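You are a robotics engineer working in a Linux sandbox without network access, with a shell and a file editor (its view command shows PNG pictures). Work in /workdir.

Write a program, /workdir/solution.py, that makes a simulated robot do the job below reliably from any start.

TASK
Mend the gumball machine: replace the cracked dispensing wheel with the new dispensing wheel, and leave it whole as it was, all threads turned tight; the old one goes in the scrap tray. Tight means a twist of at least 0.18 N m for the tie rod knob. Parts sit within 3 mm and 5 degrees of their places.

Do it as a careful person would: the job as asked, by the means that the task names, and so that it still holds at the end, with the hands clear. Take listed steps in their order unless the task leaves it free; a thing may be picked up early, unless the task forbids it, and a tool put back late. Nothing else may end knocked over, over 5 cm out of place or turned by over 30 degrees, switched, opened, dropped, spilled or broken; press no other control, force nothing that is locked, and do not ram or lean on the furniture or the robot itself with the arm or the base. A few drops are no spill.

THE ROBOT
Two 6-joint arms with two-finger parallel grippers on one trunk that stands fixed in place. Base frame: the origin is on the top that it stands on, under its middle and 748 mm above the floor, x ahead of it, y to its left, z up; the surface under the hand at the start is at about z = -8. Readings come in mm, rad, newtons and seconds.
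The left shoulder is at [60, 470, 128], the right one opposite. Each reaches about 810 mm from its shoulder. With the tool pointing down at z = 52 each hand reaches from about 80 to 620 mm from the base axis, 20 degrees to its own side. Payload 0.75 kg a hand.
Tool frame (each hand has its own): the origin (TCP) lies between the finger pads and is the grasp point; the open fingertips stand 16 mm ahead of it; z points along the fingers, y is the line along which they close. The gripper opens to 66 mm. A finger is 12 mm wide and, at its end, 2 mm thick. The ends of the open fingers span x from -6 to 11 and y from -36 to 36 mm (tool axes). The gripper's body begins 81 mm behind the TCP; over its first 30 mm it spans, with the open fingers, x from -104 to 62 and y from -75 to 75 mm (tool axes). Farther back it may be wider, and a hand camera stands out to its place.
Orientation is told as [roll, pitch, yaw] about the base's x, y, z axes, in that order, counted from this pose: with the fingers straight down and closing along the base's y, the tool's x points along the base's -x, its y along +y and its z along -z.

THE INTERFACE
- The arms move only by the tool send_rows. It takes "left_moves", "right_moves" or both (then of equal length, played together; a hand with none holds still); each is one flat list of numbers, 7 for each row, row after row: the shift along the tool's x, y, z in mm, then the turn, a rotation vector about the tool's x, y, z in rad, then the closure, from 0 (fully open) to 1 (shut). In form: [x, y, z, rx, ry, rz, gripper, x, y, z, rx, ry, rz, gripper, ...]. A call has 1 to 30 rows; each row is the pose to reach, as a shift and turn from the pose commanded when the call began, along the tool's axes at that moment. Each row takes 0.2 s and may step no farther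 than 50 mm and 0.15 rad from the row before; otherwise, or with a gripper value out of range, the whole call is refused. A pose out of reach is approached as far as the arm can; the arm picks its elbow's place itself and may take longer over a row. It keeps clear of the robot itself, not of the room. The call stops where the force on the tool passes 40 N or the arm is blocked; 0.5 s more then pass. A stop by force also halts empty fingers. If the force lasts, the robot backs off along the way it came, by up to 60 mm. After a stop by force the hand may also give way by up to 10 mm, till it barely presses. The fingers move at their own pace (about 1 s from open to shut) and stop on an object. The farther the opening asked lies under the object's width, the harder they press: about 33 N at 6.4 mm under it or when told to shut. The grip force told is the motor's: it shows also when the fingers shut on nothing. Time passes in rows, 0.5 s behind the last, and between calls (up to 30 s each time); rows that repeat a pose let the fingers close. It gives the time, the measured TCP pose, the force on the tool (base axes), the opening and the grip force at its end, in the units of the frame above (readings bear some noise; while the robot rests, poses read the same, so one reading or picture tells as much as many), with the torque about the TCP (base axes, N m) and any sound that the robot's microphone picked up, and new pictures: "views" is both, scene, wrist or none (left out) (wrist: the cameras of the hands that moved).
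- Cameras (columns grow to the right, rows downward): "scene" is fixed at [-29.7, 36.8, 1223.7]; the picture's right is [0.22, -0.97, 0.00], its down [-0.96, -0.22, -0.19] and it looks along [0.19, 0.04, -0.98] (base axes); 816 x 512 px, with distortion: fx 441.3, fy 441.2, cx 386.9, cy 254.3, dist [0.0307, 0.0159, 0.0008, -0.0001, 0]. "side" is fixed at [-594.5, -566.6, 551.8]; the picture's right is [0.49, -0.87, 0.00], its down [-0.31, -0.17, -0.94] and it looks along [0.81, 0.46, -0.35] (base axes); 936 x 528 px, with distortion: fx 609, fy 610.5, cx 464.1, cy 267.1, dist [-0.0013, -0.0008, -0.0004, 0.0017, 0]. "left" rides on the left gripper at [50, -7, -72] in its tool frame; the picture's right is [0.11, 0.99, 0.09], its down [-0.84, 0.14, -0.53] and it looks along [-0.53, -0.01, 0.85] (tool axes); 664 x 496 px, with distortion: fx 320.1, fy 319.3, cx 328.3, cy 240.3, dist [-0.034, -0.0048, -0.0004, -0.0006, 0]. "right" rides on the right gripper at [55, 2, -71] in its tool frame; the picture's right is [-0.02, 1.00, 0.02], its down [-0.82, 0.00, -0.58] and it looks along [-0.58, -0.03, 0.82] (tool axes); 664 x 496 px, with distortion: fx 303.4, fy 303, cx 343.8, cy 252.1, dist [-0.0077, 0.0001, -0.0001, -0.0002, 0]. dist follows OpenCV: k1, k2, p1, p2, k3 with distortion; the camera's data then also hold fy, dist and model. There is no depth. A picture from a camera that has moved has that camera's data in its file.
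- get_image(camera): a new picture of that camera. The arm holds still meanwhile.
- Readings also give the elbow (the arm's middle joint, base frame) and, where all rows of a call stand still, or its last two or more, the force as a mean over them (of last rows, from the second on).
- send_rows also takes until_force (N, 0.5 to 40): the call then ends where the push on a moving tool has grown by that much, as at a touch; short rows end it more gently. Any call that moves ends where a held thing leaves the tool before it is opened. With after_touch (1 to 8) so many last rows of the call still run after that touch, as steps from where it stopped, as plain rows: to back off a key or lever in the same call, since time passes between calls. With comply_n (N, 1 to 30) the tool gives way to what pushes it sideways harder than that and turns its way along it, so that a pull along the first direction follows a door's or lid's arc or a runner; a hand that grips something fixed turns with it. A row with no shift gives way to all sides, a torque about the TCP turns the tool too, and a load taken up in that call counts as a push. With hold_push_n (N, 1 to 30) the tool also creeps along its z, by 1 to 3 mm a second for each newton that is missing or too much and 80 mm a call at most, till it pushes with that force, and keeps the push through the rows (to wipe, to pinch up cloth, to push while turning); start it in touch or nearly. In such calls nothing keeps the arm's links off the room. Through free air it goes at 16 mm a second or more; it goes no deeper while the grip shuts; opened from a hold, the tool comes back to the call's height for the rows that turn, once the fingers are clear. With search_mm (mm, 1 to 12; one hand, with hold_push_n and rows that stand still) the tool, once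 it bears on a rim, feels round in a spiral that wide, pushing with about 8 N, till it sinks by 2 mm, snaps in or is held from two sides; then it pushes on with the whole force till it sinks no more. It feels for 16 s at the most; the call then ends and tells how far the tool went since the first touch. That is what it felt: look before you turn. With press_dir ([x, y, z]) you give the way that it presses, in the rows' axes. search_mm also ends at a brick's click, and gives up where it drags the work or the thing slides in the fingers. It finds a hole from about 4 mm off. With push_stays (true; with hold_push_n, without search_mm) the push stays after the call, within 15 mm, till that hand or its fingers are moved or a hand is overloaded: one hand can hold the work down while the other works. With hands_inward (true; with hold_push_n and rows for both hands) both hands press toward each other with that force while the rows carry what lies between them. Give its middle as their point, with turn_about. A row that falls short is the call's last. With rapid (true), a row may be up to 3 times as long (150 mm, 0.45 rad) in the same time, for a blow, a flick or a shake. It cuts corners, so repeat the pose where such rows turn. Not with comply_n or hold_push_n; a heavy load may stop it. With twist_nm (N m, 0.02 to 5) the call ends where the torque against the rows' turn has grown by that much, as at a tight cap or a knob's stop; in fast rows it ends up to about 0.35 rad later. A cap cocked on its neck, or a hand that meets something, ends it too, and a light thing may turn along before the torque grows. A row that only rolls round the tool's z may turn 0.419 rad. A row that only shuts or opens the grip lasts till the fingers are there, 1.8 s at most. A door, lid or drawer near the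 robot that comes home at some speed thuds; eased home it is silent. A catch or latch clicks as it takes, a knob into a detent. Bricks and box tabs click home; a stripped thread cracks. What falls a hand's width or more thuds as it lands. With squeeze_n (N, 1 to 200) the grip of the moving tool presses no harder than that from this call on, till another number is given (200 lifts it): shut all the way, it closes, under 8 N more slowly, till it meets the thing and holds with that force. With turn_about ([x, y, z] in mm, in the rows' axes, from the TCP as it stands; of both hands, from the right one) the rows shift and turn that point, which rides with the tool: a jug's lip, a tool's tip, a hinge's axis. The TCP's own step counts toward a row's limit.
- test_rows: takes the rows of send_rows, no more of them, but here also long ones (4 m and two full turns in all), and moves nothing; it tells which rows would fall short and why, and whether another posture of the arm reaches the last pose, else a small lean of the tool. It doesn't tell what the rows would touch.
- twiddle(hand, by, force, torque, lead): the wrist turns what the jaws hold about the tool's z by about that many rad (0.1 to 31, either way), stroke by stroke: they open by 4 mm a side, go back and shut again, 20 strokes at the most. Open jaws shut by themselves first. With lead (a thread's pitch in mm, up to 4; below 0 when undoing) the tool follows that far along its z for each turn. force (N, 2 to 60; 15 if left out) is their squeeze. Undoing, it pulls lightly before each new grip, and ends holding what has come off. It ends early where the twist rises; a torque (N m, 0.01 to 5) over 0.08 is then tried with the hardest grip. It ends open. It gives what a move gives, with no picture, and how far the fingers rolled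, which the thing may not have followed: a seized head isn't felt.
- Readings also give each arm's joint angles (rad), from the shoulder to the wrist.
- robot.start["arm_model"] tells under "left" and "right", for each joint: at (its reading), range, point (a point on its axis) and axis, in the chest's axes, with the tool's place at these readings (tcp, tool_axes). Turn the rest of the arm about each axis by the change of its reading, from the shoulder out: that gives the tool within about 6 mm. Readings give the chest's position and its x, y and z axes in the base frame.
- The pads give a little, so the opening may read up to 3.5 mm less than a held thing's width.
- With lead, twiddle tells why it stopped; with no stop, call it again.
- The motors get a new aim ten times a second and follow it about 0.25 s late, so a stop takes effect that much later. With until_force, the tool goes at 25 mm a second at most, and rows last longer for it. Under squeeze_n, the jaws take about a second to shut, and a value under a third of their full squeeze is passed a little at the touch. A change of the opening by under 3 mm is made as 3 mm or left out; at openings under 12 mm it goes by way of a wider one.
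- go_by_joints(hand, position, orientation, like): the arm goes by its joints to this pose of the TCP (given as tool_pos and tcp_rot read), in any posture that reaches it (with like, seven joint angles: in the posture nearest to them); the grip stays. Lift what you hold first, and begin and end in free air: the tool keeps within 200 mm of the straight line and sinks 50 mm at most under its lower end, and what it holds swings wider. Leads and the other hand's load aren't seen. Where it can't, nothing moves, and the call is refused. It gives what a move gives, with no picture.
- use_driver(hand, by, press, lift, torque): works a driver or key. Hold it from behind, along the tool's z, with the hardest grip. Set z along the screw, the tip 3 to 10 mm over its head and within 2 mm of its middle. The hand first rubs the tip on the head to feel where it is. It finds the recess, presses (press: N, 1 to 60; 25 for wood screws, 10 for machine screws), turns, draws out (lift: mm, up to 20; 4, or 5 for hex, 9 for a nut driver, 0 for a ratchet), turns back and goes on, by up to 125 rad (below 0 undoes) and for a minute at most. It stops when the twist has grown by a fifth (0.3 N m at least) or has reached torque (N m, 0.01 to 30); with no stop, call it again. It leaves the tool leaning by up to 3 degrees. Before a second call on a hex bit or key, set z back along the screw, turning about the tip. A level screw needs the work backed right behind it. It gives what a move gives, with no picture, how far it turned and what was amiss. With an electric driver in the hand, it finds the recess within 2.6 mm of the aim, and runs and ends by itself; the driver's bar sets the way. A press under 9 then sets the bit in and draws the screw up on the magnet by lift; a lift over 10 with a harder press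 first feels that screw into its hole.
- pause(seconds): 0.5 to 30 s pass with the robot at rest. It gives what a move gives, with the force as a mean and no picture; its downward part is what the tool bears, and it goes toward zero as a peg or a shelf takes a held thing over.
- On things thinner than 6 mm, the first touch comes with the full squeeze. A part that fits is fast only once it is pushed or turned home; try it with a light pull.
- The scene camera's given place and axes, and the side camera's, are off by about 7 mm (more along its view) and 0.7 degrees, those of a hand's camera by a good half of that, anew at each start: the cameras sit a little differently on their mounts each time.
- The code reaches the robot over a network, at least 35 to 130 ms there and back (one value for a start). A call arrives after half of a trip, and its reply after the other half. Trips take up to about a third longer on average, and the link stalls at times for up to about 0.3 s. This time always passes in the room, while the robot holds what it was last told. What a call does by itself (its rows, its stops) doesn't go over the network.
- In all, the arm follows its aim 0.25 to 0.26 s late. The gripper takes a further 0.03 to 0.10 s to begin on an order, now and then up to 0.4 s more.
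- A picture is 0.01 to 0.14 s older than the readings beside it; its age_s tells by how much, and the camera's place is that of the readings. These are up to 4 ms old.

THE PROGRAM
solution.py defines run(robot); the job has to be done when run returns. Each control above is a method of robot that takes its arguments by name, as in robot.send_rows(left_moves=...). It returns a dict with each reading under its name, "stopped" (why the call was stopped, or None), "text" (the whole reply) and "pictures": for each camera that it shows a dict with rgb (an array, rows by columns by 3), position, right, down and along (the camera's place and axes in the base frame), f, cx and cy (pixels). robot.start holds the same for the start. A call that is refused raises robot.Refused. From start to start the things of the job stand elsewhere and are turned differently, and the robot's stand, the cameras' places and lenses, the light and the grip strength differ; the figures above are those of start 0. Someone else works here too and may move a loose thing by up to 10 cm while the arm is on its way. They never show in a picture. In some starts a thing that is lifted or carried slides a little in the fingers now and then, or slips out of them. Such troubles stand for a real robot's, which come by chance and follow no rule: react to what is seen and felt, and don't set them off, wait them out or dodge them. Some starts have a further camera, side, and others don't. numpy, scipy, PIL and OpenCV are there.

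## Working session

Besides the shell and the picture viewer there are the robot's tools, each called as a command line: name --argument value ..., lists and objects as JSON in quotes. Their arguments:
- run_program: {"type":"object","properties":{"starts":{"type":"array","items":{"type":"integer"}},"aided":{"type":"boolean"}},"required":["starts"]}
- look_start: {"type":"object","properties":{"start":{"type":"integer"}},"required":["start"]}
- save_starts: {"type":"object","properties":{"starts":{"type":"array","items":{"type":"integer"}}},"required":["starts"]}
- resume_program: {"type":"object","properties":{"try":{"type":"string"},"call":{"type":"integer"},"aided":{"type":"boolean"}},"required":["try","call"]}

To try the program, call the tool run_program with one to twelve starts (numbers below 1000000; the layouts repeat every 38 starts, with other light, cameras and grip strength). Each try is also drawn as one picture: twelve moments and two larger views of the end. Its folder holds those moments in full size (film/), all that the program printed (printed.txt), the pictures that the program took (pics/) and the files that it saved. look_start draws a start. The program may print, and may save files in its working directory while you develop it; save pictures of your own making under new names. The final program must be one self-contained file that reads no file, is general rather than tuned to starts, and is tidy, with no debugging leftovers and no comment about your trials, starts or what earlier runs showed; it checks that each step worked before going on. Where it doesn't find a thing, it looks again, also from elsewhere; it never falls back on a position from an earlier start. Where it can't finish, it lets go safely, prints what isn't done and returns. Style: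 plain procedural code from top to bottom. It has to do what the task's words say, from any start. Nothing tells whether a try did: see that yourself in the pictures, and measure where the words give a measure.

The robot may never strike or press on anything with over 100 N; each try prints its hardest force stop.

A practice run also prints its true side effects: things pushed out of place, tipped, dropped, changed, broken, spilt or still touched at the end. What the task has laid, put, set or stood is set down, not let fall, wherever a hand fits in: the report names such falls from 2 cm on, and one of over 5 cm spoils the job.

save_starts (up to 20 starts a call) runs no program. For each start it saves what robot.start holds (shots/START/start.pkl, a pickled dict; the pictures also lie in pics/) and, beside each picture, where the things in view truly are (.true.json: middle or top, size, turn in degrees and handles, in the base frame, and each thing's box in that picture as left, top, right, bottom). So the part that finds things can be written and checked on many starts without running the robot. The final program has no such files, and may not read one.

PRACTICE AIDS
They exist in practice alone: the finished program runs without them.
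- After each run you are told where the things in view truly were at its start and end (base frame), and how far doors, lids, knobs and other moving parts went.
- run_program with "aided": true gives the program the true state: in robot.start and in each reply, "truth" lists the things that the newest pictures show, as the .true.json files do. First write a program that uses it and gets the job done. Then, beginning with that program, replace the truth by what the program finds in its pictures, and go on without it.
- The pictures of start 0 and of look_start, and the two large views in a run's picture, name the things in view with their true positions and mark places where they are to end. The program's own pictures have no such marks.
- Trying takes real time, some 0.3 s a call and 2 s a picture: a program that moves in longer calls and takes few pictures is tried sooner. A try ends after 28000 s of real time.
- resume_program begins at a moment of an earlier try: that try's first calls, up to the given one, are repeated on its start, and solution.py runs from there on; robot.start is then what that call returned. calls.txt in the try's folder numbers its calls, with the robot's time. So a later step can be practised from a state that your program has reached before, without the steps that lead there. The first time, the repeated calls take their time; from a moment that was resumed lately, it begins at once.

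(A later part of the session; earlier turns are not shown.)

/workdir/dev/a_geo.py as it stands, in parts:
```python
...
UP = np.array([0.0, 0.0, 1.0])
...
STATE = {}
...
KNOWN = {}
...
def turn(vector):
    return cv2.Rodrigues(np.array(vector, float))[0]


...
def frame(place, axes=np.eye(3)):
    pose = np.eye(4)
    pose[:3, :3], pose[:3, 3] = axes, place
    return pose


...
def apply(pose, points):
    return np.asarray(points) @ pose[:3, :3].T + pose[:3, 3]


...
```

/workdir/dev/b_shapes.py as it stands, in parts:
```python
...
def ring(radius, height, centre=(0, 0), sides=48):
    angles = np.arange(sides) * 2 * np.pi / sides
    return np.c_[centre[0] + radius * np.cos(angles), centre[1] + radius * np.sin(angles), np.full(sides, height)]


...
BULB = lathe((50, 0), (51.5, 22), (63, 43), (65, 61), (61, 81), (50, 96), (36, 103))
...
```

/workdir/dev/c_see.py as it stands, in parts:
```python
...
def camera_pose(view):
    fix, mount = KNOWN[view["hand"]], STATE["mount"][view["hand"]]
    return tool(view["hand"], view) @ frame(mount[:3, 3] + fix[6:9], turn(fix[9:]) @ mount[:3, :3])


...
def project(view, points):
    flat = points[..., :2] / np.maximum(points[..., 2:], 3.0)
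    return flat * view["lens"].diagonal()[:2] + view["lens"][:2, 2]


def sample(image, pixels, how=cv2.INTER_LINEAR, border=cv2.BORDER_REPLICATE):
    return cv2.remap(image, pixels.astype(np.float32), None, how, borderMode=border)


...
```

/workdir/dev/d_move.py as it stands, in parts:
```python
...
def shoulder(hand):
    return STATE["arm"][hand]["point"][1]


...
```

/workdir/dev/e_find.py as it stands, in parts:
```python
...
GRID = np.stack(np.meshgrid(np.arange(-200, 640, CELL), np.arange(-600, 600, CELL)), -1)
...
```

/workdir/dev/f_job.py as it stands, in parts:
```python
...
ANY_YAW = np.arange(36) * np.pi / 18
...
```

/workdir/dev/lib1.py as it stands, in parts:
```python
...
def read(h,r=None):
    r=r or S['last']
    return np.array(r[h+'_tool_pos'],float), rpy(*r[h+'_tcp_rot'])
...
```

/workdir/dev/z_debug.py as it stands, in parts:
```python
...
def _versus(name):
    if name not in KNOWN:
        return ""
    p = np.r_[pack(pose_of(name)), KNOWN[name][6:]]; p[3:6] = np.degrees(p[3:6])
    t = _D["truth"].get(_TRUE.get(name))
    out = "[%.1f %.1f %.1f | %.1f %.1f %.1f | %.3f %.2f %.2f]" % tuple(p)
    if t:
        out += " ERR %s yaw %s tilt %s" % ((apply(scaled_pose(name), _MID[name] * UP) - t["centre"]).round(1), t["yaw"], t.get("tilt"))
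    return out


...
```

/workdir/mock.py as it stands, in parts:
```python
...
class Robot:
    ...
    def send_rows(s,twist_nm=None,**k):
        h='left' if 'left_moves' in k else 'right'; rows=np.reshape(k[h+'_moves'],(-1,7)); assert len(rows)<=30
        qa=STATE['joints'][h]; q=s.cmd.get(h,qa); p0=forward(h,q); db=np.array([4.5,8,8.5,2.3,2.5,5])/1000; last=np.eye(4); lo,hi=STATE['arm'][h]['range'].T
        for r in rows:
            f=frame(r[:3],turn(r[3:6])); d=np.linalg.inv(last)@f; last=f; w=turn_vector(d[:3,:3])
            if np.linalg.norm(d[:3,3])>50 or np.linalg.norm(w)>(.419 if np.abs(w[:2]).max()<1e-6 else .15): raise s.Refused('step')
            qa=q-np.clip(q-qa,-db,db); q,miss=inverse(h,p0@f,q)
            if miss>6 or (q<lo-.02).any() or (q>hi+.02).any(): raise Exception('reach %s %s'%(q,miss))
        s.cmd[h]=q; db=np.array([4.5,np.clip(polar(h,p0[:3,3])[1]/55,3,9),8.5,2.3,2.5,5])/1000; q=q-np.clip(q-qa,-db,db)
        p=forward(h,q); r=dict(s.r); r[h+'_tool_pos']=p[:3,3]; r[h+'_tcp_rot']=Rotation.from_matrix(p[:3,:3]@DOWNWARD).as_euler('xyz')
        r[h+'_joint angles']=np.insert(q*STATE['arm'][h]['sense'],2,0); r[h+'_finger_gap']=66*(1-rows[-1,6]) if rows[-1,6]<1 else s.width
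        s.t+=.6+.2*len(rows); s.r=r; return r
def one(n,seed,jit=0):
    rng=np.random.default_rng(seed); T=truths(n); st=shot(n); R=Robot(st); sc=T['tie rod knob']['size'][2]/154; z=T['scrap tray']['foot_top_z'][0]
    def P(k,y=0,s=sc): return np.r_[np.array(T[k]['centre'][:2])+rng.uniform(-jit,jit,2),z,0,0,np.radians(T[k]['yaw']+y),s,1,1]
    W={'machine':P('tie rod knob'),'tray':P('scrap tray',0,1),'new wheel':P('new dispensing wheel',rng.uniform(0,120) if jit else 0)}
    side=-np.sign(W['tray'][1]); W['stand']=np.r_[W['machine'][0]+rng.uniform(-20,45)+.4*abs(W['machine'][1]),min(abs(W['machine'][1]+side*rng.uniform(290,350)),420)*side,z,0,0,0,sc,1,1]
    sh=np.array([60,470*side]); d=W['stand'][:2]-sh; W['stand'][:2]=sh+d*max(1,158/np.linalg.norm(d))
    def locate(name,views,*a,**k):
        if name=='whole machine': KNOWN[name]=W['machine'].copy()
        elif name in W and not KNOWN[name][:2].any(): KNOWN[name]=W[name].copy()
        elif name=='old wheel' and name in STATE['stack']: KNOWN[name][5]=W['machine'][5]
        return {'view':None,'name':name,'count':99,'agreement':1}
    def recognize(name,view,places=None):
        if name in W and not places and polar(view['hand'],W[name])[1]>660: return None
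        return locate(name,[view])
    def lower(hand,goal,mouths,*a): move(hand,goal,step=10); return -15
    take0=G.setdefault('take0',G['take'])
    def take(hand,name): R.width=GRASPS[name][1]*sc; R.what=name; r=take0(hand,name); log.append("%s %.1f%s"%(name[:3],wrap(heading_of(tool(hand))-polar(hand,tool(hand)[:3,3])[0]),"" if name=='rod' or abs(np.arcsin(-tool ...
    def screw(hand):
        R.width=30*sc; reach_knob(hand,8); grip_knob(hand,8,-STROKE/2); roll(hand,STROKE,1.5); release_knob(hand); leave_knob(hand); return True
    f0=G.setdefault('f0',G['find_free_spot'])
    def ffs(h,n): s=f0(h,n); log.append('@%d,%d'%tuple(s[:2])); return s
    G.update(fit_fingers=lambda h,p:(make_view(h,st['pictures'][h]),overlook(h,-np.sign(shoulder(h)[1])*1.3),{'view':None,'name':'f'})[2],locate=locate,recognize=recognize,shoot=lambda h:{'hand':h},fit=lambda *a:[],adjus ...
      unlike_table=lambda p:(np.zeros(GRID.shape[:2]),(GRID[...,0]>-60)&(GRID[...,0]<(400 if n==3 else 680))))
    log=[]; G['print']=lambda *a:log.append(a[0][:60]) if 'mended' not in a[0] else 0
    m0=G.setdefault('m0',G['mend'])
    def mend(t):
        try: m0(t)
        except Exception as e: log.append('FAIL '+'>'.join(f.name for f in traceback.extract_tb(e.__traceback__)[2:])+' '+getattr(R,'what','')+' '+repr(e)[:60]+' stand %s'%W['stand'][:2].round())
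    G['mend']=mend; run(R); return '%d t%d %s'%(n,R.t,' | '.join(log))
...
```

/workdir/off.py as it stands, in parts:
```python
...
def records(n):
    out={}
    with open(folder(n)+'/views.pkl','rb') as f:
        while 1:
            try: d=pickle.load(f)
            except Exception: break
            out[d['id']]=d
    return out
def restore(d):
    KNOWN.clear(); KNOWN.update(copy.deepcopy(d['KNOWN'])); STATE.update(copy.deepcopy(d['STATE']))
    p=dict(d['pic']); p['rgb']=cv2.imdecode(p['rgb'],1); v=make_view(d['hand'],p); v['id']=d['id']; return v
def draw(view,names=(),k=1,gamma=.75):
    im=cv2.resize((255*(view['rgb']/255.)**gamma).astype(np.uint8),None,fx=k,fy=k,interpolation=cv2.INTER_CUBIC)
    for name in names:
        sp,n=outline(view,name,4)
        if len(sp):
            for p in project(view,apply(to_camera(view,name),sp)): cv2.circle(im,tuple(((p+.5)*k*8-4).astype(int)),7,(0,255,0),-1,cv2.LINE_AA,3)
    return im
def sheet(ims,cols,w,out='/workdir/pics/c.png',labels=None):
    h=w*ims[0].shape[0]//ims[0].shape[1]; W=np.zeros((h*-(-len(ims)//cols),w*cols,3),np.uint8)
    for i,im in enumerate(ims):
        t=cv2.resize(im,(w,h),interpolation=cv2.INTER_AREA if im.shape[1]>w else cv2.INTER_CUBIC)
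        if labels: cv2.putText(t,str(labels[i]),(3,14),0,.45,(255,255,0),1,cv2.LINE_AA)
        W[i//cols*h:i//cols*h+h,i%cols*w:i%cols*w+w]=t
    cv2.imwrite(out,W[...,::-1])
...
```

```bash
cd /workdir && sed -i "s/'count':99,'agreement':1}/'count':99,'agreement':1,'pose':KNOWN[name].copy()}/" mock.py && (python3 mock.py 1 0 $(seq 0 18) > m1.txt 2>&1 & python3 mock.py 1 0 $(seq 19 37) > m2.txt 2>&1; wait; cat m1.txt m2.txt | cut -c1-200)
```

```text
0 t366 rod -0.3 | @100,160 | lid -0.0 | @340,160 | glo 0.0 | old 0.0 | old -0.0 LEAN0.05 | new -0.3 | glo 0.0 | lid 0.5 | rod -1.2
1 t321 rod -0.6 | @80,200 | lid -0.0 | @380,140 | glo -0.0 | old -0.0 | old -0.0 | old 0.0 | old 0.0 | old 0.0 | FAIL transfer old wheel Stuck('the old wheel does not stay where it belongs') stand [23
2 t327 rod -0.5 | @360,100 | lid -0.0 | @100,180 | glo -0.0 | old -0.0 | old 0.0 | old 0.0 | old 0.0 | old 0.0 | FAIL transfer old wheel Stuck('the old wheel does not stay where it belongs') stand [24
3 t357 rod 0.5 | @280,-140 | lid -0.0 | @60,-180 | glo -0.0 | old -0.0 | old -0.0 LEAN0.05 | new 0.4 | glo -0.0 | lid -0.3 | rod 1.7
4 t324 rod -0.3 | @340,100 | lid 0.0 | @40,200 | glo 0.0 | old -0.0 | new -0.1 | glo -0.0 | lid 0.0 | rod -1.6
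5 t339 rod -0.3 | @340,100 | lid -0.0 | @60,200 | glo 0.0 | old -0.0 | new -0.0 LEAN-0.20 | glo -0.0 | lid 0.0 | rod -1.2
6 t353 rod -0.6 | @380,160 | lid -0.0 | @40,200 | glo 0.0 | old -0.0 | old 0.0 | new -0.4 | glo 0.0 | lid 0.0 | rod -1.6
7 t361 rod -0.3 | @280,240 | lid -0.0 | @40,200 | glo -0.0 | old 0.0 | old -0.0 | new -0.0 | glo 0.0 | lid 0.5 | rod -1.6
8 t337 rod -0.6 | @120,160 | lid -0.0 | @320,160 | glo -0.0 | old -0.0 | new 0.6 LEAN0.05 | glo 0.0 | lid -0.5 | rod -1.4
9 t351 rod -0.5 | @80,160 | lid -0.0 | @340,180 | glo -0.0 | old 0.0 | old 0.0 | new 0.3 | glo -0.0 | lid -0.4 | rod -1.6
10 t332 rod -0.6 | @300,100 | lid -0.0 | @80,160 | glo 0.0 | old -0.0 | old -0.0 LEAN0.05 | old -0.0 LEAN0.05 | old -0.0 LEAN0.05 | old -0.0 LEAN0.05 | FAIL transfer old wheel Stuck('the old wheel doe
11 t331 rod -0.3 | @160,160 | lid -0.0 | @340,140 | glo -0.0 | old -0.0 | old -0.0 LEAN0.05 | old -0.0 LEAN0.05 | old -0.0 LEAN0.05 | old -0.0 LEAN0.05 | FAIL transfer old wheel Stuck('the old wheel d
12 t332 rod -0.3 | @320,120 | lid -0.0 | @40,200 | glo 0.0 | old -0.0 | new -0.0 | glo 0.0 | lid 0.0 | rod -1.4
13 t322 rod -0.6 | @320,180 | lid -0.0 | @40,200 | glo 0.0 | old 0.0 | old 0.0 | old 0.0 | old 0.0 | old 0.0 | FAIL transfer old wheel Stuck('the old wheel does not stay where it belongs') stand [211.
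14 t353 rod -0.5 | @320,200 | lid -0.0 | @40,200 | glo 0.0 | old -0.0 | old -0.0 | new -0.7 | glo -0.0 | lid 0.5 | rod -1.6
15 t333 rod -0.5 | @100,160 | lid -0.0 | @360,140 | glo -0.0 | old -0.0 | new -0.0 LEAN-0.20 | glo -0.0 | lid -0.5 | rod -1.1
16 t320 rod -0.3 | @100,180 | lid -0.0 | @380,120 | glo -0.0 | old -0.0 | old 0.0 | old 0.0 | old 0.0 | old 0.0 | FAIL transfer old wheel Stuck('the old wheel does not stay where it belongs') stand [1
17 t362 rod -0.3 | @320,100 | lid -0.0 | @60,200 | glo 0.0 | old -0.0 | old 0.0 | new 0.0 LEAN-0.20 | glo -0.0 | lid 0.0 | rod -0.8
18 t356 rod -0.3 | @340,140 | lid -0.0 | @100,200 | glo 0.0 | old -0.0 | old -0.0 | new 0.0 | glo 0.0 | lid 0.0 | rod -1.2
19 t322 rod -0.5 | @340,100 | lid -0.0 | @40,200 | glo 0.0 | old 0.0 | new -0.0 | glo 0.0 | lid 0.0 | rod -1.4
20 t321 rod -0.5 | @320,160 | lid -0.0 | @40,200 | glo 0.0 | old 0.0 | new -0.0 | glo 0.0 | lid 0.3 | rod -1.6
21 t324 rod -0.5 | @240,160 | lid -0.0 | @40,180 | glo 0.0 | old 0.0 | old 0.0 LEAN0.05 | old 0.0 LEAN0.05 | old 0.0 LEAN0.05 | old 0.0 LEAN0.05 | FAIL transfer old wheel Stuck('the old wheel does not
22 t361 rod -0.5 | @80,180 | lid -0.0 | @360,120 | glo -0.0 | old -0.0 | old -0.0 | new 0.4 | glo -0.0 | lid 0.4 | rod -1.2
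23 t347 rod -0.6 | @380,160 | lid -0.0 | @40,200 | glo -0.0 | old -0.0 | old -0.0 | new -0.6 | glo 0.0 | lid 0.0 | rod -1.2
24 t329 rod -0.3 | @20,180 | lid -0.0 | @360,120 | glo -0.0 | old -0.0 | new -0.3 | glo 0.0 | lid 0.4 | rod -1.6
25 t321 rod -0.3 | @320,180 | lid 0.0 | @40,200 | glo 0.0 | old 0.0 | old 0.0 | old 0.0 | old 0.0 | old 0.0 | FAIL transfer old wheel Stuck('the old wheel does not stay where it belongs') stand [223. 
26 t328 rod -0.5 | @260,140 | lid -0.0 | @80,180 | glo -0.0 | old 0.0 | old -0.0 LEAN0.05 | old -0.0 LEAN0.05 | old 0.0 LEAN0.05 | old 0.0 LEAN0.05 | FAIL transfer old wheel Stuck('the old wheel does 
27 t351 rod -0.6 | @280,180 | lid -0.0 | @40,200 | glo 0.0 | old -0.0 | old -0.0 | new -0.6 | glo 0.0 | lid 0.5 | rod -1.6
28 t318 rod -0.5 | @100,180 | lid -0.0 | @380,120 | glo -0.0 | old -0.0 | old 0.0 | old 0.0 | old 0.0 | old 0.0 | FAIL transfer old wheel Stuck('the old wheel does not stay where it belongs') stand [2
29 t351 rod -0.6 | @60,180 | lid 0.0 | @340,140 | glo -0.0 | old -0.0 | old 0.0 | new -0.3 | glo -0.0 | lid -0.4 | rod -1.4
30 t329 rod -0.5 | @300,120 | lid -0.0 | @120,140 | glo 0.0 | old -0.0 | old -0.0 LEAN0.05 | old -0.0 LEAN0.05 | old -0.0 LEAN0.05 | old -0.0 LEAN0.05 | FAIL transfer old wheel Stuck('the old wheel do
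31 t314 rod -0.6 | @340,180 | lid -0.0 | @40,200 | glo 0.0 | old 0.0 | old 0.0 | old 0.0 | old 0.0 | old 0.0 | FAIL transfer old wheel Stuck('the old wheel does not stay where it belongs') stand [254.
32 t322 rod -0.3 | @260,260 | lid -0.0 | @400,140 | glo -0.0 | old 0.0 | old -0.0 | old -0.0 | old -0.0 | old -0.0 | FAIL transfer old wheel Stuck('the old wheel does not stay where it belongs') stand
33 t329 rod -0.3 | @40,180 | lid -0.0 | @320,160 | glo -0.0 | old 0.0 | old 0.0 LEAN0.05 | old 0.0 LEAN0.05 | old 0.0 LEAN0.05 | old 0.0 LEAN0.05 | FAIL transfer old wheel Stuck('the old wheel does no
34 t340 rod -0.3 | @120,160 | lid -0.0 | @340,140 | glo -0.0 | old -0.0 | new -0.3 LEAN-0.20 | glo -0.0 | lid -0.3 | rod -1.1
35 t317 rod -0.6 | @280,200 | lid -0.0 | @40,200 | glo 0.0 | old 0.0 | old 0.0 | old 0.0 | old 0.0 | old 0.0 | FAIL transfer old wheel Stuck('the old wheel does not stay where it belongs') stand [238.
36 t396 rod -0.3 | @80,160 | lid -0.0 | @360,120 | glo -0.0 | old -0.0 | old 0.0 | old 0.0 | new -1.3 | glo 0.0 | lid -0.5 | rod -1.1
37 t365 rod -0.3 | @100,160 | lid -0.0 | @360,100 | glo -0.0 | old -0.0 | old 0.0 LEAN0.05 | new -0.0 LEAN-0.20 | glo 0.0 | lid 0.5 | rod -1.1
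```

```bash
cd /workdir && sed -i "s/^    log=\[\]; G\['print'\]/    G['put'].__defaults__=(None,lower)\n    log=[]; G['print']/" mock.py && (python3 mock.py 1 0 $(seq 0 18) > m1.txt 2>&1 & python3 mock.py 1 0 $(seq 19 37) > m2.txt 2>&1; wait; cat m1.txt m2.txt | grep -c . ; cat m1.txt m2.txt | grep FAIL | cut -c1-250; python3 mock.py 2 15 > m1.txt 2>&1 & python3 mock.py 3 15 > m2.txt 2>&1; wait;  cat m1.txt m2.txt | grep FAIL | cut -c1-250)
```

```text
38
```

```bash
cd /workdir && cat > v.py <<'E'
from off import *
ims=[];L=[]
for run,ids in (('025_start28',(312,315,317,321,325)),('025_start33',(232,234)),('021_start31',(231,233))):
    R=records(run)
    for i in ids:
        v=restore(R[i]); ims.append(draw(v)); L.append(run[-2:]+':%d'%i); t=R[i]['truth'].get('machine globe'); print(run,i,t and {k:t[k] for k in t if k not in('name','box')}, KNOWN['machine'][6])
sheet(ims,3,520,labels=L)
E
python3 v.py
```

```text
025_start28 312 {'centre': [142.0, 114.0, 47.0], 'size': [115.0, 112.0, 111.0], 'yaw': -42.0, 'tilt': 118, 'foot_top_z': [-39.0, 132.0]} 0.9134581335140827
025_start28 315 {'centre': [142.0, 114.0, 47.0], 'size': [115.0, 112.0, 111.0], 'yaw': -42.0, 'tilt': 118, 'foot_top_z': [-39.0, 132.0]} 0.9134581335140827
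025_start28 317 {'centre': [142.0, 114.0, 47.0], 'size': [115.0, 112.0, 111.0], 'yaw': -42.0, 'tilt': 118, 'foot_top_z': [-39.0, 132.0]} 0.9134581335140827
025_start28 321 {'centre': [142.0, 114.0, 47.0], 'size': [115.0, 112.0, 111.0], 'yaw': -42.0, 'tilt': 118, 'foot_top_z': [-39.0, 132.0]} 0.9134581335140827
025_start28 325 {'centre': [142.0, 114.0, 47.0], 'size': [115.0, 112.0, 111.0], 'yaw': -42.0, 'tilt': 118, 'foot_top_z': [-39.0, 132.0]} 0.9134581335140827
025_start33 232 {'centre': [497.0, 133.0, 55.0], 'size': [120.0, 117.0, 116.0], 'yaw': -107.0, 'tilt': 180, 'foot_top_z': [-2.0, 113.0]} 0.9551351638025011
025_start33 234 {'centre': [497.0, 133.0, 55.0], 'size': [120.0, 117.0, 116.0], 'yaw': -107.0, 'tilt': 180, 'foot_top_z': [-2.0, 113.0]} 0.9551351638025011
021_start31 231 {'centre': [81.0, 94.0, 41.0], 'size': [107.0, 104.0, 103.0], 'yaw': -177.0, 'tilt': 118, 'foot_top_z': [-47.0, 130.0]} 0.8460191604645575
021_start31 233 {'centre': [81.0, 94.0, 41.0], 'size': [107.0, 104.0, 103.0], 'yaw': -177.0, 'tilt': 118, 'foot_top_z': [-47.0, 130.0]} 0.8460191604645575
```

View /workdir/pics/c.png

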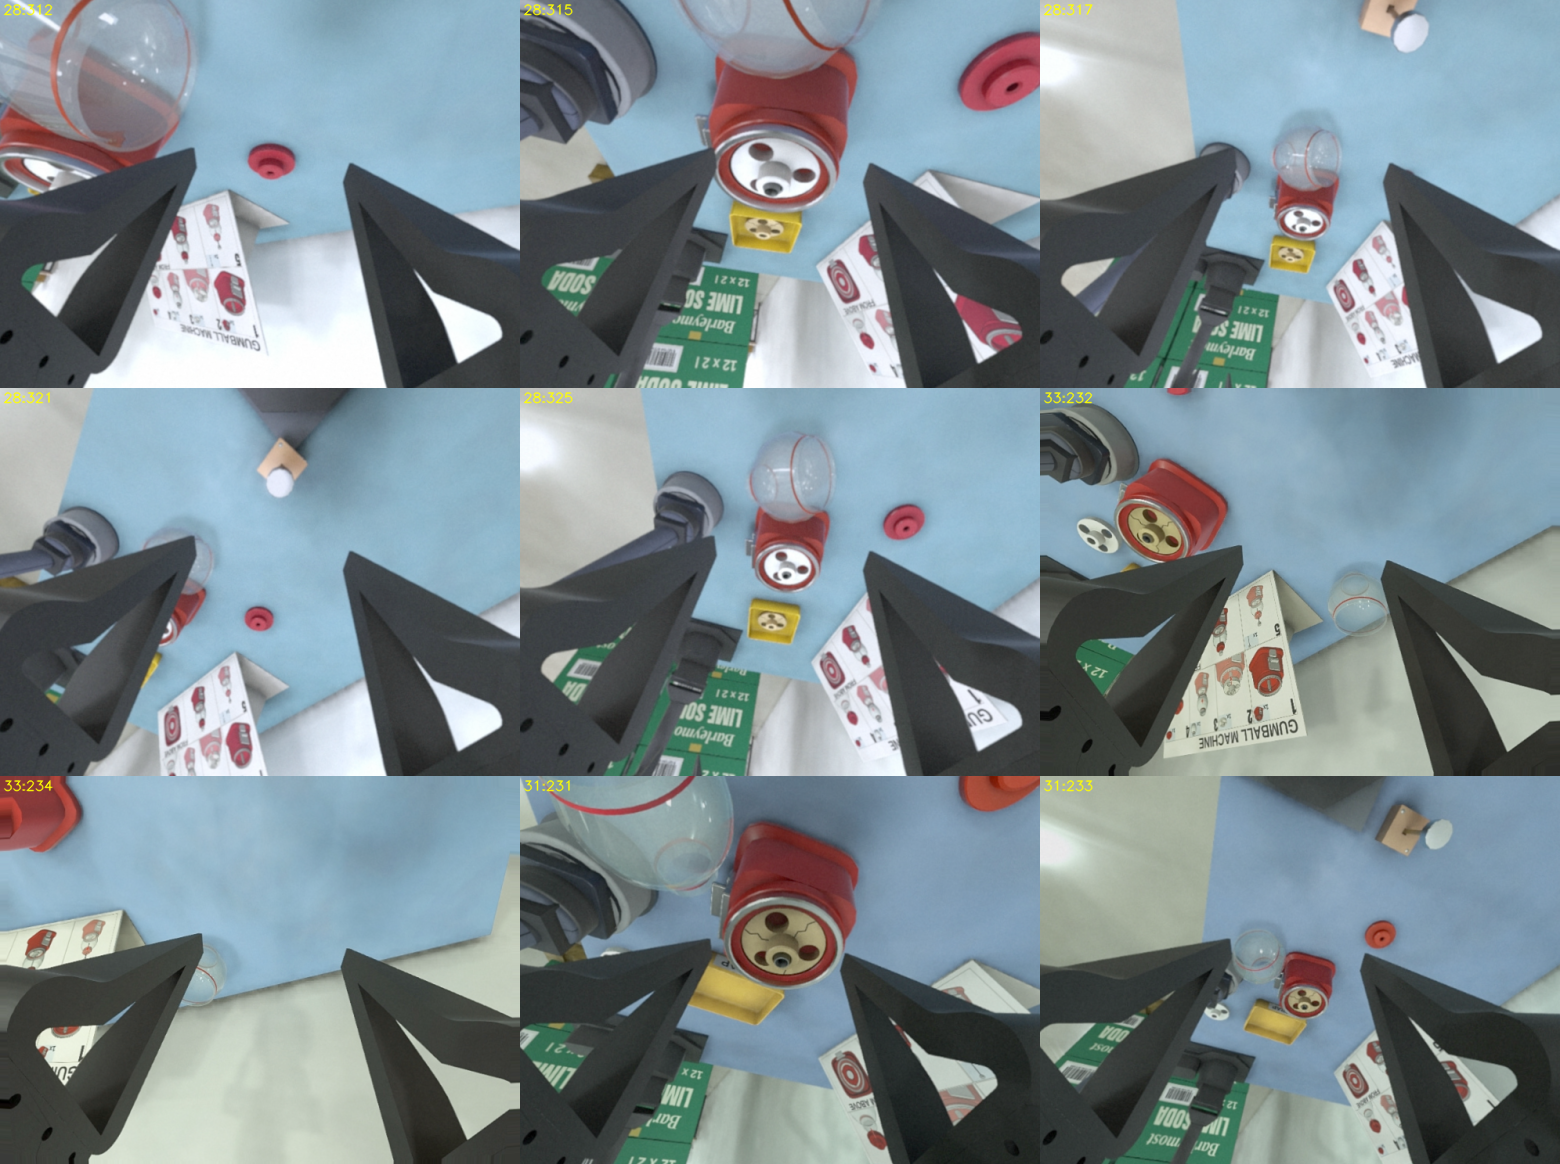

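```bash
cd /workdir && cat > v.py <<'E'
from off import *
def red_lines(view):
    red, green, blue = cv2.split(cv2.GaussianBlur(view["rgb"], (0, 0), 0.8))
    tone = (2*red - green - blue) / (2*red + green + blue + 30)
    t8=np.clip(128+tone*300,0,255).astype(np.uint8)
    return np.clip((t8.astype(np.float32)-cv2.medianBlur(t8,13)-2)/8,0,1)
ims=[];L=[]
V=[]
for run,ids in (('025_start28',(312,315,317,321,325)),('025_start33',(232,234)),('021_start31',(231,233))):
    R=records(run)
    for i in ids:
        V.append((run,R[i]))
        v=restore(R[i]); ims.append(np.dstack([(255*red_lines(v)).astype(np.uint8)]*3)); L.append(run[-2:]+':%d'%i)
pickle.dump(V,open('topple.pkl','wb'))
sheet(ims,3,520,labels=L)
E
python3 v.py
```

```text
(no output)
```

View /workdir/pics/c.png

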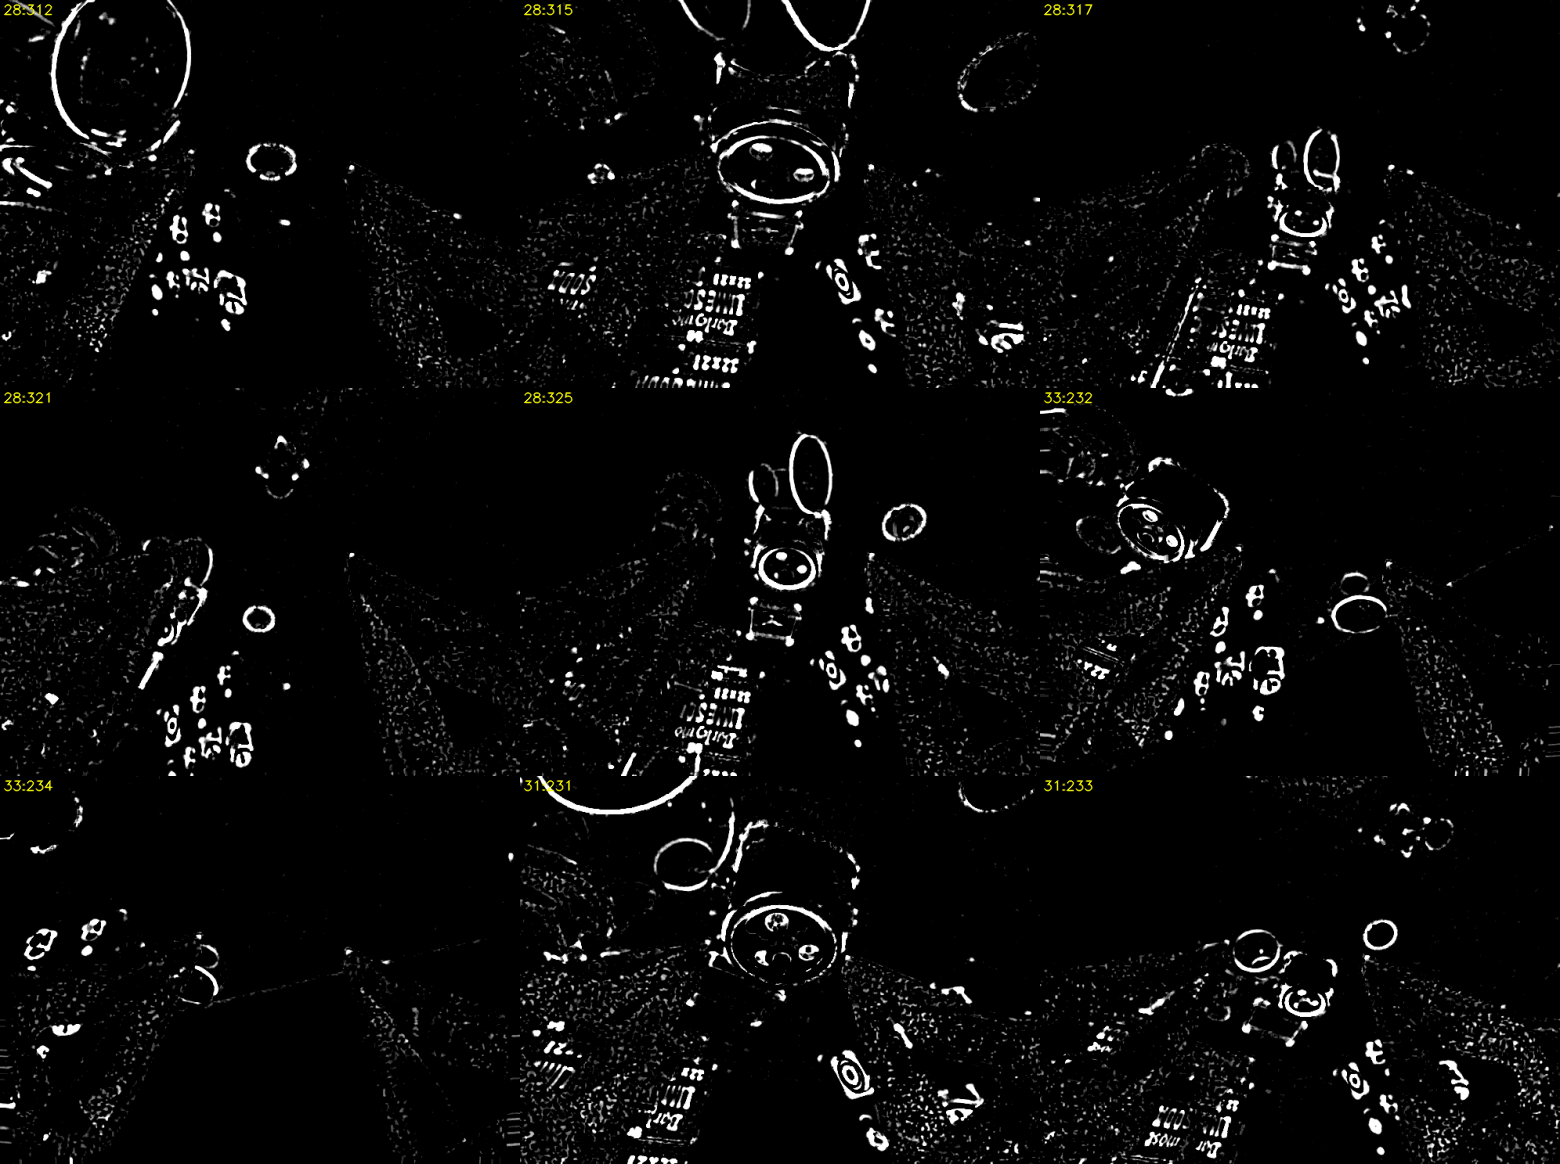

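```bash
cd /workdir && cat > ring.py <<'E'
from off import *
from scipy.optimize import minimize
def red_lines(view,k=13):
    red, green, blue = cv2.split(cv2.GaussianBlur(view["rgb"], (0, 0), 0.8))
    tone = (2*red - green - blue) / (2*red + green + blue + 60)
    t8=np.clip(128+tone*300,0,255).astype(np.uint8)
    return np.clip((t8.astype(np.float32)-cv2.medianBlur(t8,k)-2)/8,0,1)
V=pickle.load(open('topple.pkl','rb'))
D={}
for run,d in V:
    v=restore(d); D.setdefault(run,[]).append((v,np.linalg.inv(camera_pose(v)),red_lines(v,21),KNOWN['machine'][6],np.array(d['truth']['machine globe']['centre']),np.radians(d['truth']['machine globe']['tilt']),STATE['table']))
def pts(c,tilt,yaw,s,r,z):
    P=np.r_[ring(r,z-60.5,sides=96),ring(31.35,104.5-60.5)]*s
    return apply(frame(c,turn(yaw*UP)@turn([0,tilt,0])),P)
for run,L in D.items():
    s,c,tilt,table=L[0][3:]
    best=None
    for sig in (5,2.5,1.5):
        B=[cv2.GaussianBlur(l[2],(0,0),sig) for l in L]
        def f(p): return -sum(sample(b,project(l[0],apply(l[1],pts(p[:3],p[3],p[4],s,p[5],p[6])))[None],border=cv2.BORDER_CONSTANT).mean() for l,b in zip(L,B))
        if best is None: best=min((np.r_[c,tilt,y,51,z] for y in np.arange(0,6.28,.05) for z in (10,15,20,25)),key=f)
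        best=minimize(f,best,method='Powell',options=dict(direc=np.diag([1,1,1,.01,.01,.5,.5]))).x if 0 else minimize(f,best,method='Nelder-Mead',options=dict(initial_simplex=best+np.r_[np.zeros((1,7)),np.diag([2,2,2,.03,.03,1,2])],maxfev=3000)).x
    print(run,best[:3]-c,np.degrees(best[3:5]),best[5:],f(best),'h',(best[2]-table)/s,(c[2]-table)/s)
E
python3 ring.py
```

```text
025_start28 [-1.84 -4.02 -5.85] [119.53 222.9 ] [50.15  5.3 ] -2.2786167 h 50.358205432989045 56.7652246216221
025_start33 [  6.2   -0.91 -13.75] [177.56 335.46] [49.94  3.42] -0.9113548 h 45.71989021054977 60.117776216966405
021_start31 [ 3.97 -3.16 -1.68] [117.61 289.36] [51.62  9.98] -1.0151548 h 51.73652034944789 53.72262002263966
```

```bash
cd /workdir && cat >> ring.py <<'E'
ims=[]
def pts2(c,tilt,yaw,s,r,z,r2,z2):
    P=np.r_[ring(r,z-60.5,sides=96),ring(r2,z2-60.5)]*s
    return apply(frame(c,turn(yaw*UP)@turn([0,tilt,0])),P)
for run,L in D.items():
    s,c,tilt,table=L[0][3:]
    best=None
    for sig in (5,2.5,1.5):
        B=[cv2.GaussianBlur(l[2],(0,0),sig) for l in L]
        def f(p): return -sum(sample(b,project(l[0],apply(l[1],pts2(c,tilt,p[0],s,*p[1:])))[None],border=cv2.BORDER_CONSTANT).mean() for l,b in zip(L,B))
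        if best is None: best=min((np.r_[y,51,z,31.35,104.5] for y in np.arange(0,6.28,.05) for z in (10,15,20,25)),key=f)
        best=minimize(f,best,method='Nelder-Mead',options=dict(initial_simplex=best+np.r_[np.zeros((1,5)),np.diag([.03,1,2,1,2])],maxfev=3000)).x
    print(run,best,f(best),table)
    for l in L[:2]+L[4:]:
        im=draw(l[0],k=2)
        P=project(l[0],apply(l[1],pts2(c,tilt,best[0],s,*best[1:])))
        Q=project(l[0],apply(l[1]@frame(c,turn(best[0]*UP)@turn([0,tilt,0])),(np.r_[BULB,ring(31,121)]-60.5*UP)*s))
        for p in P: cv2.circle(im,tuple((p*2).astype(int)),1,(0,255,0),-1)
        for p in np.r_[Q[:48],Q[-48:]]: cv2.circle(im,tuple((p*2).astype(int)),1,(0,0,255),-1)
        cv2.polylines(im,[cv2.convexHull((Q*2).astype(np.int32))],True,(255,255,0),1)
        m=np.clip(Q.mean(0)*2,0,[1328,992]); h=int(np.clip(np.ptp(Q,axis=0).max()*1.3,100,330)); m=np.clip(m,h,np.array([1328,992])-h).astype(int)
        ims.append(im[m[1]-h:m[1]+h,m[0]-h:m[0]+h])
sheet(ims[:4]+ims[5:],3,500)
E
python3 ring.py | tail -3
```

```text
025_start28 [  3.88  50.35  10.11  31.91 105.49] -2.2138717 -4.852656131374577
025_start33 [  5.81  50.98  14.98  33.61 108.05] -0.8728391 -2.4206020344343138
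021_start31 [  5.04  50.85  16.95  32.01 114.21] -0.9581141 -4.450365889510029
```

View /workdir/pics/c.png

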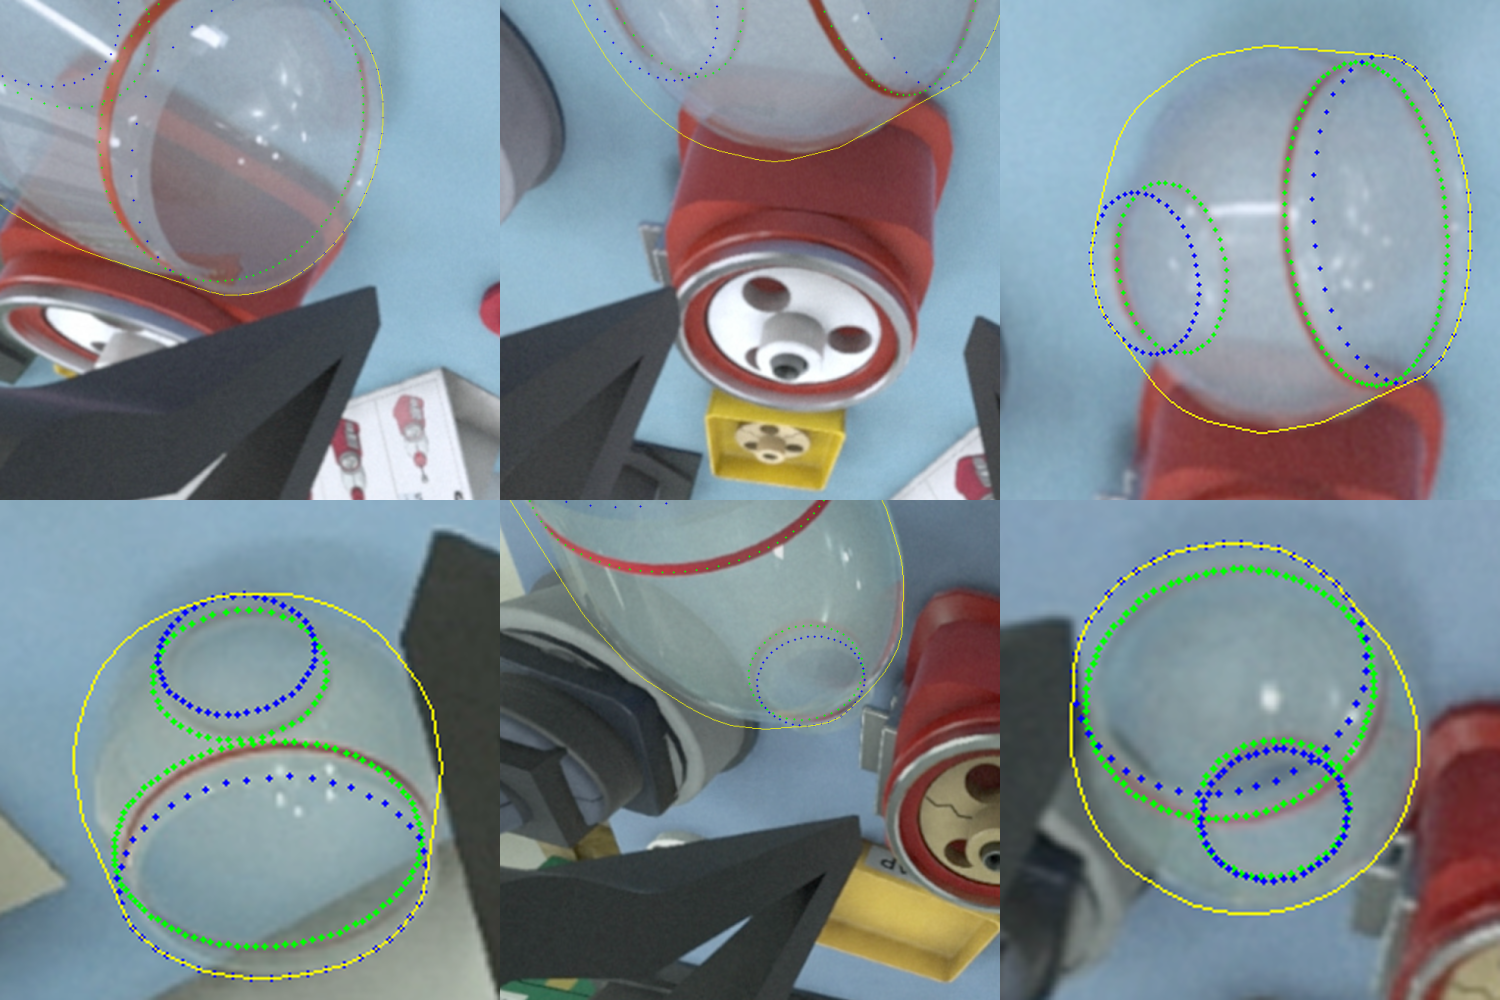

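```bash
cd /workdir && cp -r dev bak/dev_025b && cat > dev/g_fall.py <<'E'


# ---------------------------------------------------------------- a globe that has fallen

# A posture of the globe is the place of its middle, the tilt of its axis and the heading of its neck.
MIDDLE = 60.5
BANDS = np.r_[ring(50.3, 12, sides=40), ring(31.5, 104.5, sides=24)] - MIDDLE * UP
# The middle's height and the tilt with which the globe rests on its foot, on its side either way, and on its neck.
RESTS = [(60.5, 0), (61, 1.3), (55.8, 2.06), (60.5, 3.14)]


def red_lines(view):
    """From 0 to 1, how much redder than its surroundings each pixel is."""
    red, green, blue = cv2.split(cv2.GaussianBlur(view["rgb"], (0, 0), 0.8))
    tone = np.clip(128 + 300 * (2 * red - green - blue) / (2 * red + green + blue + 100), 0, 255)
    return np.clip((tone - cv2.medianBlur(tone.astype(np.uint8), 17) - 2.5) / 6, 0, 1)


def fit_bands(view, postures, least):
    """The posture near the given ones that lays the globe's bands best on thin red lines, or None."""
    def score(image, batch):
        axes = Rotation.from_euler("yz", batch[:, 3:]).as_matrix()
        points = batch[:, None, :3] + KNOWN["machine"][6] * BANDS @ axes.transpose(0, 2, 1)
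        return sample(image, project(view, apply(camera, points)), border=cv2.BORDER_CONSTANT).mean(1)

    lines, camera = red_lines(view), np.linalg.inv(camera_pose(view))
    ways = np.array(list(itertools.product((-1, 0, 1), repeat=5))) * [1, 1, 0.3, 0.005, 0.025]
    for step in (4, 4, 3, 2, 1.5, 1, 0.5):
        ridges = cv2.GaussianBlur(lines, (0, 0), 1 + 0.6 * step) - 0.7 * cv2.GaussianBlur(lines, (0, 0), 10)
        scores = np.concatenate([score(ridges, postures[i:i + 5000]) for i in range(0, len(postures), 5000)])
        postures = postures[np.argsort(-scores)[:int(15 * step)], None] + step * ways
        postures = np.array([batch[score(ridges, batch).argmax()] for batch in postures])
    return postures[0] if score(lines, postures)[0] > least else None


def resting_postures(view):
    """All postures in which the globe might lie on the part of the table that a view shows."""
    places = GRID[::2, ::2].reshape(-1, 2)
    pixels = project(view, apply(np.linalg.inv(camera_pose(view)), np.insert(places, 2, MIDDLE, axis=1)))
    places = places[(pixels > 0).all(1) & (pixels < view["rgb"].shape[1::-1]).all(1)
                    & (np.linalg.norm(places - shoulder(view["hand"])[:2], axis=1) < 660)
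                    & (np.linalg.norm(places - KNOWN["machine"][:2], axis=1) > 95)]
    return np.concatenate([np.c_[places, np.tile([STATE["table"] + height * KNOWN["machine"][6], tilt, yaw], (len(places), 1))]
                           for height, tilt in RESTS for yaw in (ANY_YAW[::2] if 0 < tilt < 3 else [0])])
E
cat > v.py <<'E'
from off import *
import off
s=open('dev/g_fall.py').read().replace("return postures[0] if score(lines, postures)[0] > least else None","return postures[0],score(lines, postures)[0],score(ridges, postures)[0]")
exec(s,vars(off))
def go(run,d):
    v=restore(d); t0=time.time(); P=off.resting_postures(v); p,a,b=off.fit_bands(v,P,0); t=d['truth'].get('machine globe')
    print(run,d['id'],d['hand'][0],len(P),p,'%.2f %.2f'%(a,b),t and (t['centre'],t.get('tilt')),'%.1fs'%(time.time()-t0),flush=True)
for run,d in pickle.load(open('topple.pkl','rb')): go(run,d)
for n in (2,16,25,29,30,5,17,3):
    R=records('025_start%d'%n); seen=set()
    for d in R.values():
        if 'table' not in d['STATE']: continue
        p=d['STATE']['reading'][d['hand']+'_tool_pos']; key=(d['hand'],'globe' in d['STATE']['stack'])
        if p[2]>315 and np.hypot(p[0]-60,abs(p[1])-470)<300 and not d['STATE']['held'].get('globe') and key not in seen and key!=('right',False): seen.add(key); go(str(n),d)
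E
python3 v.py
```

```text
025_start28 312 l 102068 [257.    85.5   47.62   1.98   3.6 ] 0.51 0.34 ([142.0, 114.0, 47.0], 118) 0.6s
025_start28 315 l 61028 [ 228.   -183.5    48.47    1.38    0.24] 0.62 0.39 ([142.0, 114.0, 47.0], 118) 0.5s
025_start28 317 l 195548 [142.   116.    47.92   2.06   3.86] 0.68 0.45 ([142.0, 114.0, 47.0], 118) 0.9s
025_start28 321 l 229102 [ 220.   -164.     47.27    1.38    3.43] 0.56 0.39 ([142.0, 114.0, 47.0], 118) 1.0s
025_start28 325 l 139764 [142.5  115.    50.92   2.05   3.88] 0.79 0.56 ([142.0, 114.0, 47.0], 118) 0.7s
025_start33 232 l 160588 [496.   136.5   54.77   3.15   0.01] 0.71 0.48 ([497.0, 133.0, 55.0], 180) 0.9s
025_start33 234 l 149454 [351.5  -96.    46.08   2.14   0.57] 0.52 0.35 ([497.0, 133.0, 55.0], 180) 0.8s
021_start31 231 l 79610 [199.   -58.    37.96   2.04   3.12] 0.48 0.28 ([81.0, 94.0, 41.0], 118) 0.5s
021_start31 233 l 234688 [180.   184.    40.21   2.13   1.62] 0.62 0.46 ([81.0, 94.0, 41.0], 118) 1.2s
2 41 r 209684 [ 231.5  -175.     58.23    1.25    1.73] 0.68 0.48 ([201.0, -22.0, 153.0], 0) 1.1s
2 48 l 238450 [194.   128.    46.57   2.14   1.38] 0.56 0.39 ([201.0, -22.0, 153.0], 0) 1.2s
2 210 l 240996 [ 61.   176.5   52.67  -0.    -0.04] 0.75 0.49 ([61.0, 176.0, 54.0], 0) 1.1s
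16 41 r 214776 [ 189.   -154.     48.66    2.14    5.  ] 0.68 0.48 ([188.0, -8.0, 159.0], 0) 1.0s
16 48 l 201096 [ 163.   -121.     46.26    2.04    0.4 ] 0.57 0.37 ([188.0, -8.0, 159.0], 0) 1.1s
16 217 l 202578 [ 165.5  -112.     54.66    1.99    0.4 ] 0.67 0.44 ([245.0, 177.0, 56.0], 0) 1.0s
25 40 r 224808 [ 240.   -244.     48.5     2.02    4.7 ] 0.63 0.46 ([182.0, 25.0, 155.0], 0) 1.1s
25 47 l 233206 [171.   176.    49.1    2.14   1.48] 0.63 0.46 ([182.0, 25.0, 155.0], 0) 1.2s
25 218 l 234802 [350.5  -98.    41.75   2.13   0.86] 0.73 0.51 ([34.0, 199.0, 50.0], 0) 1.1s
29 41 r 189392 [ 137.   -145.5    45.59    2.12    4.61] 0.67 0.43 ([160.0, 10.0, 142.0], 0) 0.9s
29 48 l 247456 [161.5  146.    38.54   2.14   1.41] 0.62 0.46 ([160.0, 10.0, 142.0], 0) 1.2s
29 219 l 248862 [159.   147.5   39.14   2.14   1.43] 0.62 0.45 ([38.0, 199.0, 45.0], 0) 1.2s
30 41 r 209722 [ 191.   -171.5    43.46    2.13    4.92] 0.62 0.47 ([190.0, -41.0, 144.0], 0) 1.1s
30 48 l 194294 [ 192.   -129.5    55.5     1.38    0.05] 0.58 0.39 ([190.0, -41.0, 144.0], 0) 1.0s
30 230 l 194294 [110.   -89.    52.8    1.25   3.5 ] 0.60 0.38 ([138.0, 135.0, 49.0], 0) 1.0s
5 40 r 214776 [ 222.5  -155.5    47.74    1.22    1.58] 0.85 0.59 ([170.0, -22.0, 158.0], 0) 1.0s
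5 48 l 191178 [ 56.   -76.5   47.42   2.     2.82] 0.51 0.34 ([170.0, -22.0, 158.0], 0) 0.9s
5 223 l 192204 [340.   281.5   53.7    0.02  -0.38] 0.80 0.57 ([349.0, 275.0, 51.0], 0) 1.0s
17 40 r 200982 [ 244.   -196.     55.43    1.25    1.6 ] 0.72 0.52 ([186.0, -59.0, 153.0], 0) 1.0s
17 47 l 218804 [ 222.5  -134.     50.03    1.38    3.59] 0.59 0.38 ([186.0, -59.0, 153.0], 0) 1.1s
17 210 l 218158 [ 221.5  -138.5    49.43    1.38    3.45] 0.63 0.37 ([104.0, 141.0, 51.0], 0) 1.1s
3 41 r 215536 [57.   50.   41.07  1.98  3.43] 0.53 0.35 ([149.0, 10.0, 147.0], 0) 1.0s
3 45 l 206682 [208.   275.    45.74   1.38   0.25] 0.62 0.46 ([149.0, 10.0, 147.0], 0) 1.0s
3 290 l 203072 [260.   -57.5   45.57   2.14   3.12] 0.63 0.42 ([58.0, -178.0, 50.0], 0) 0.9s
```

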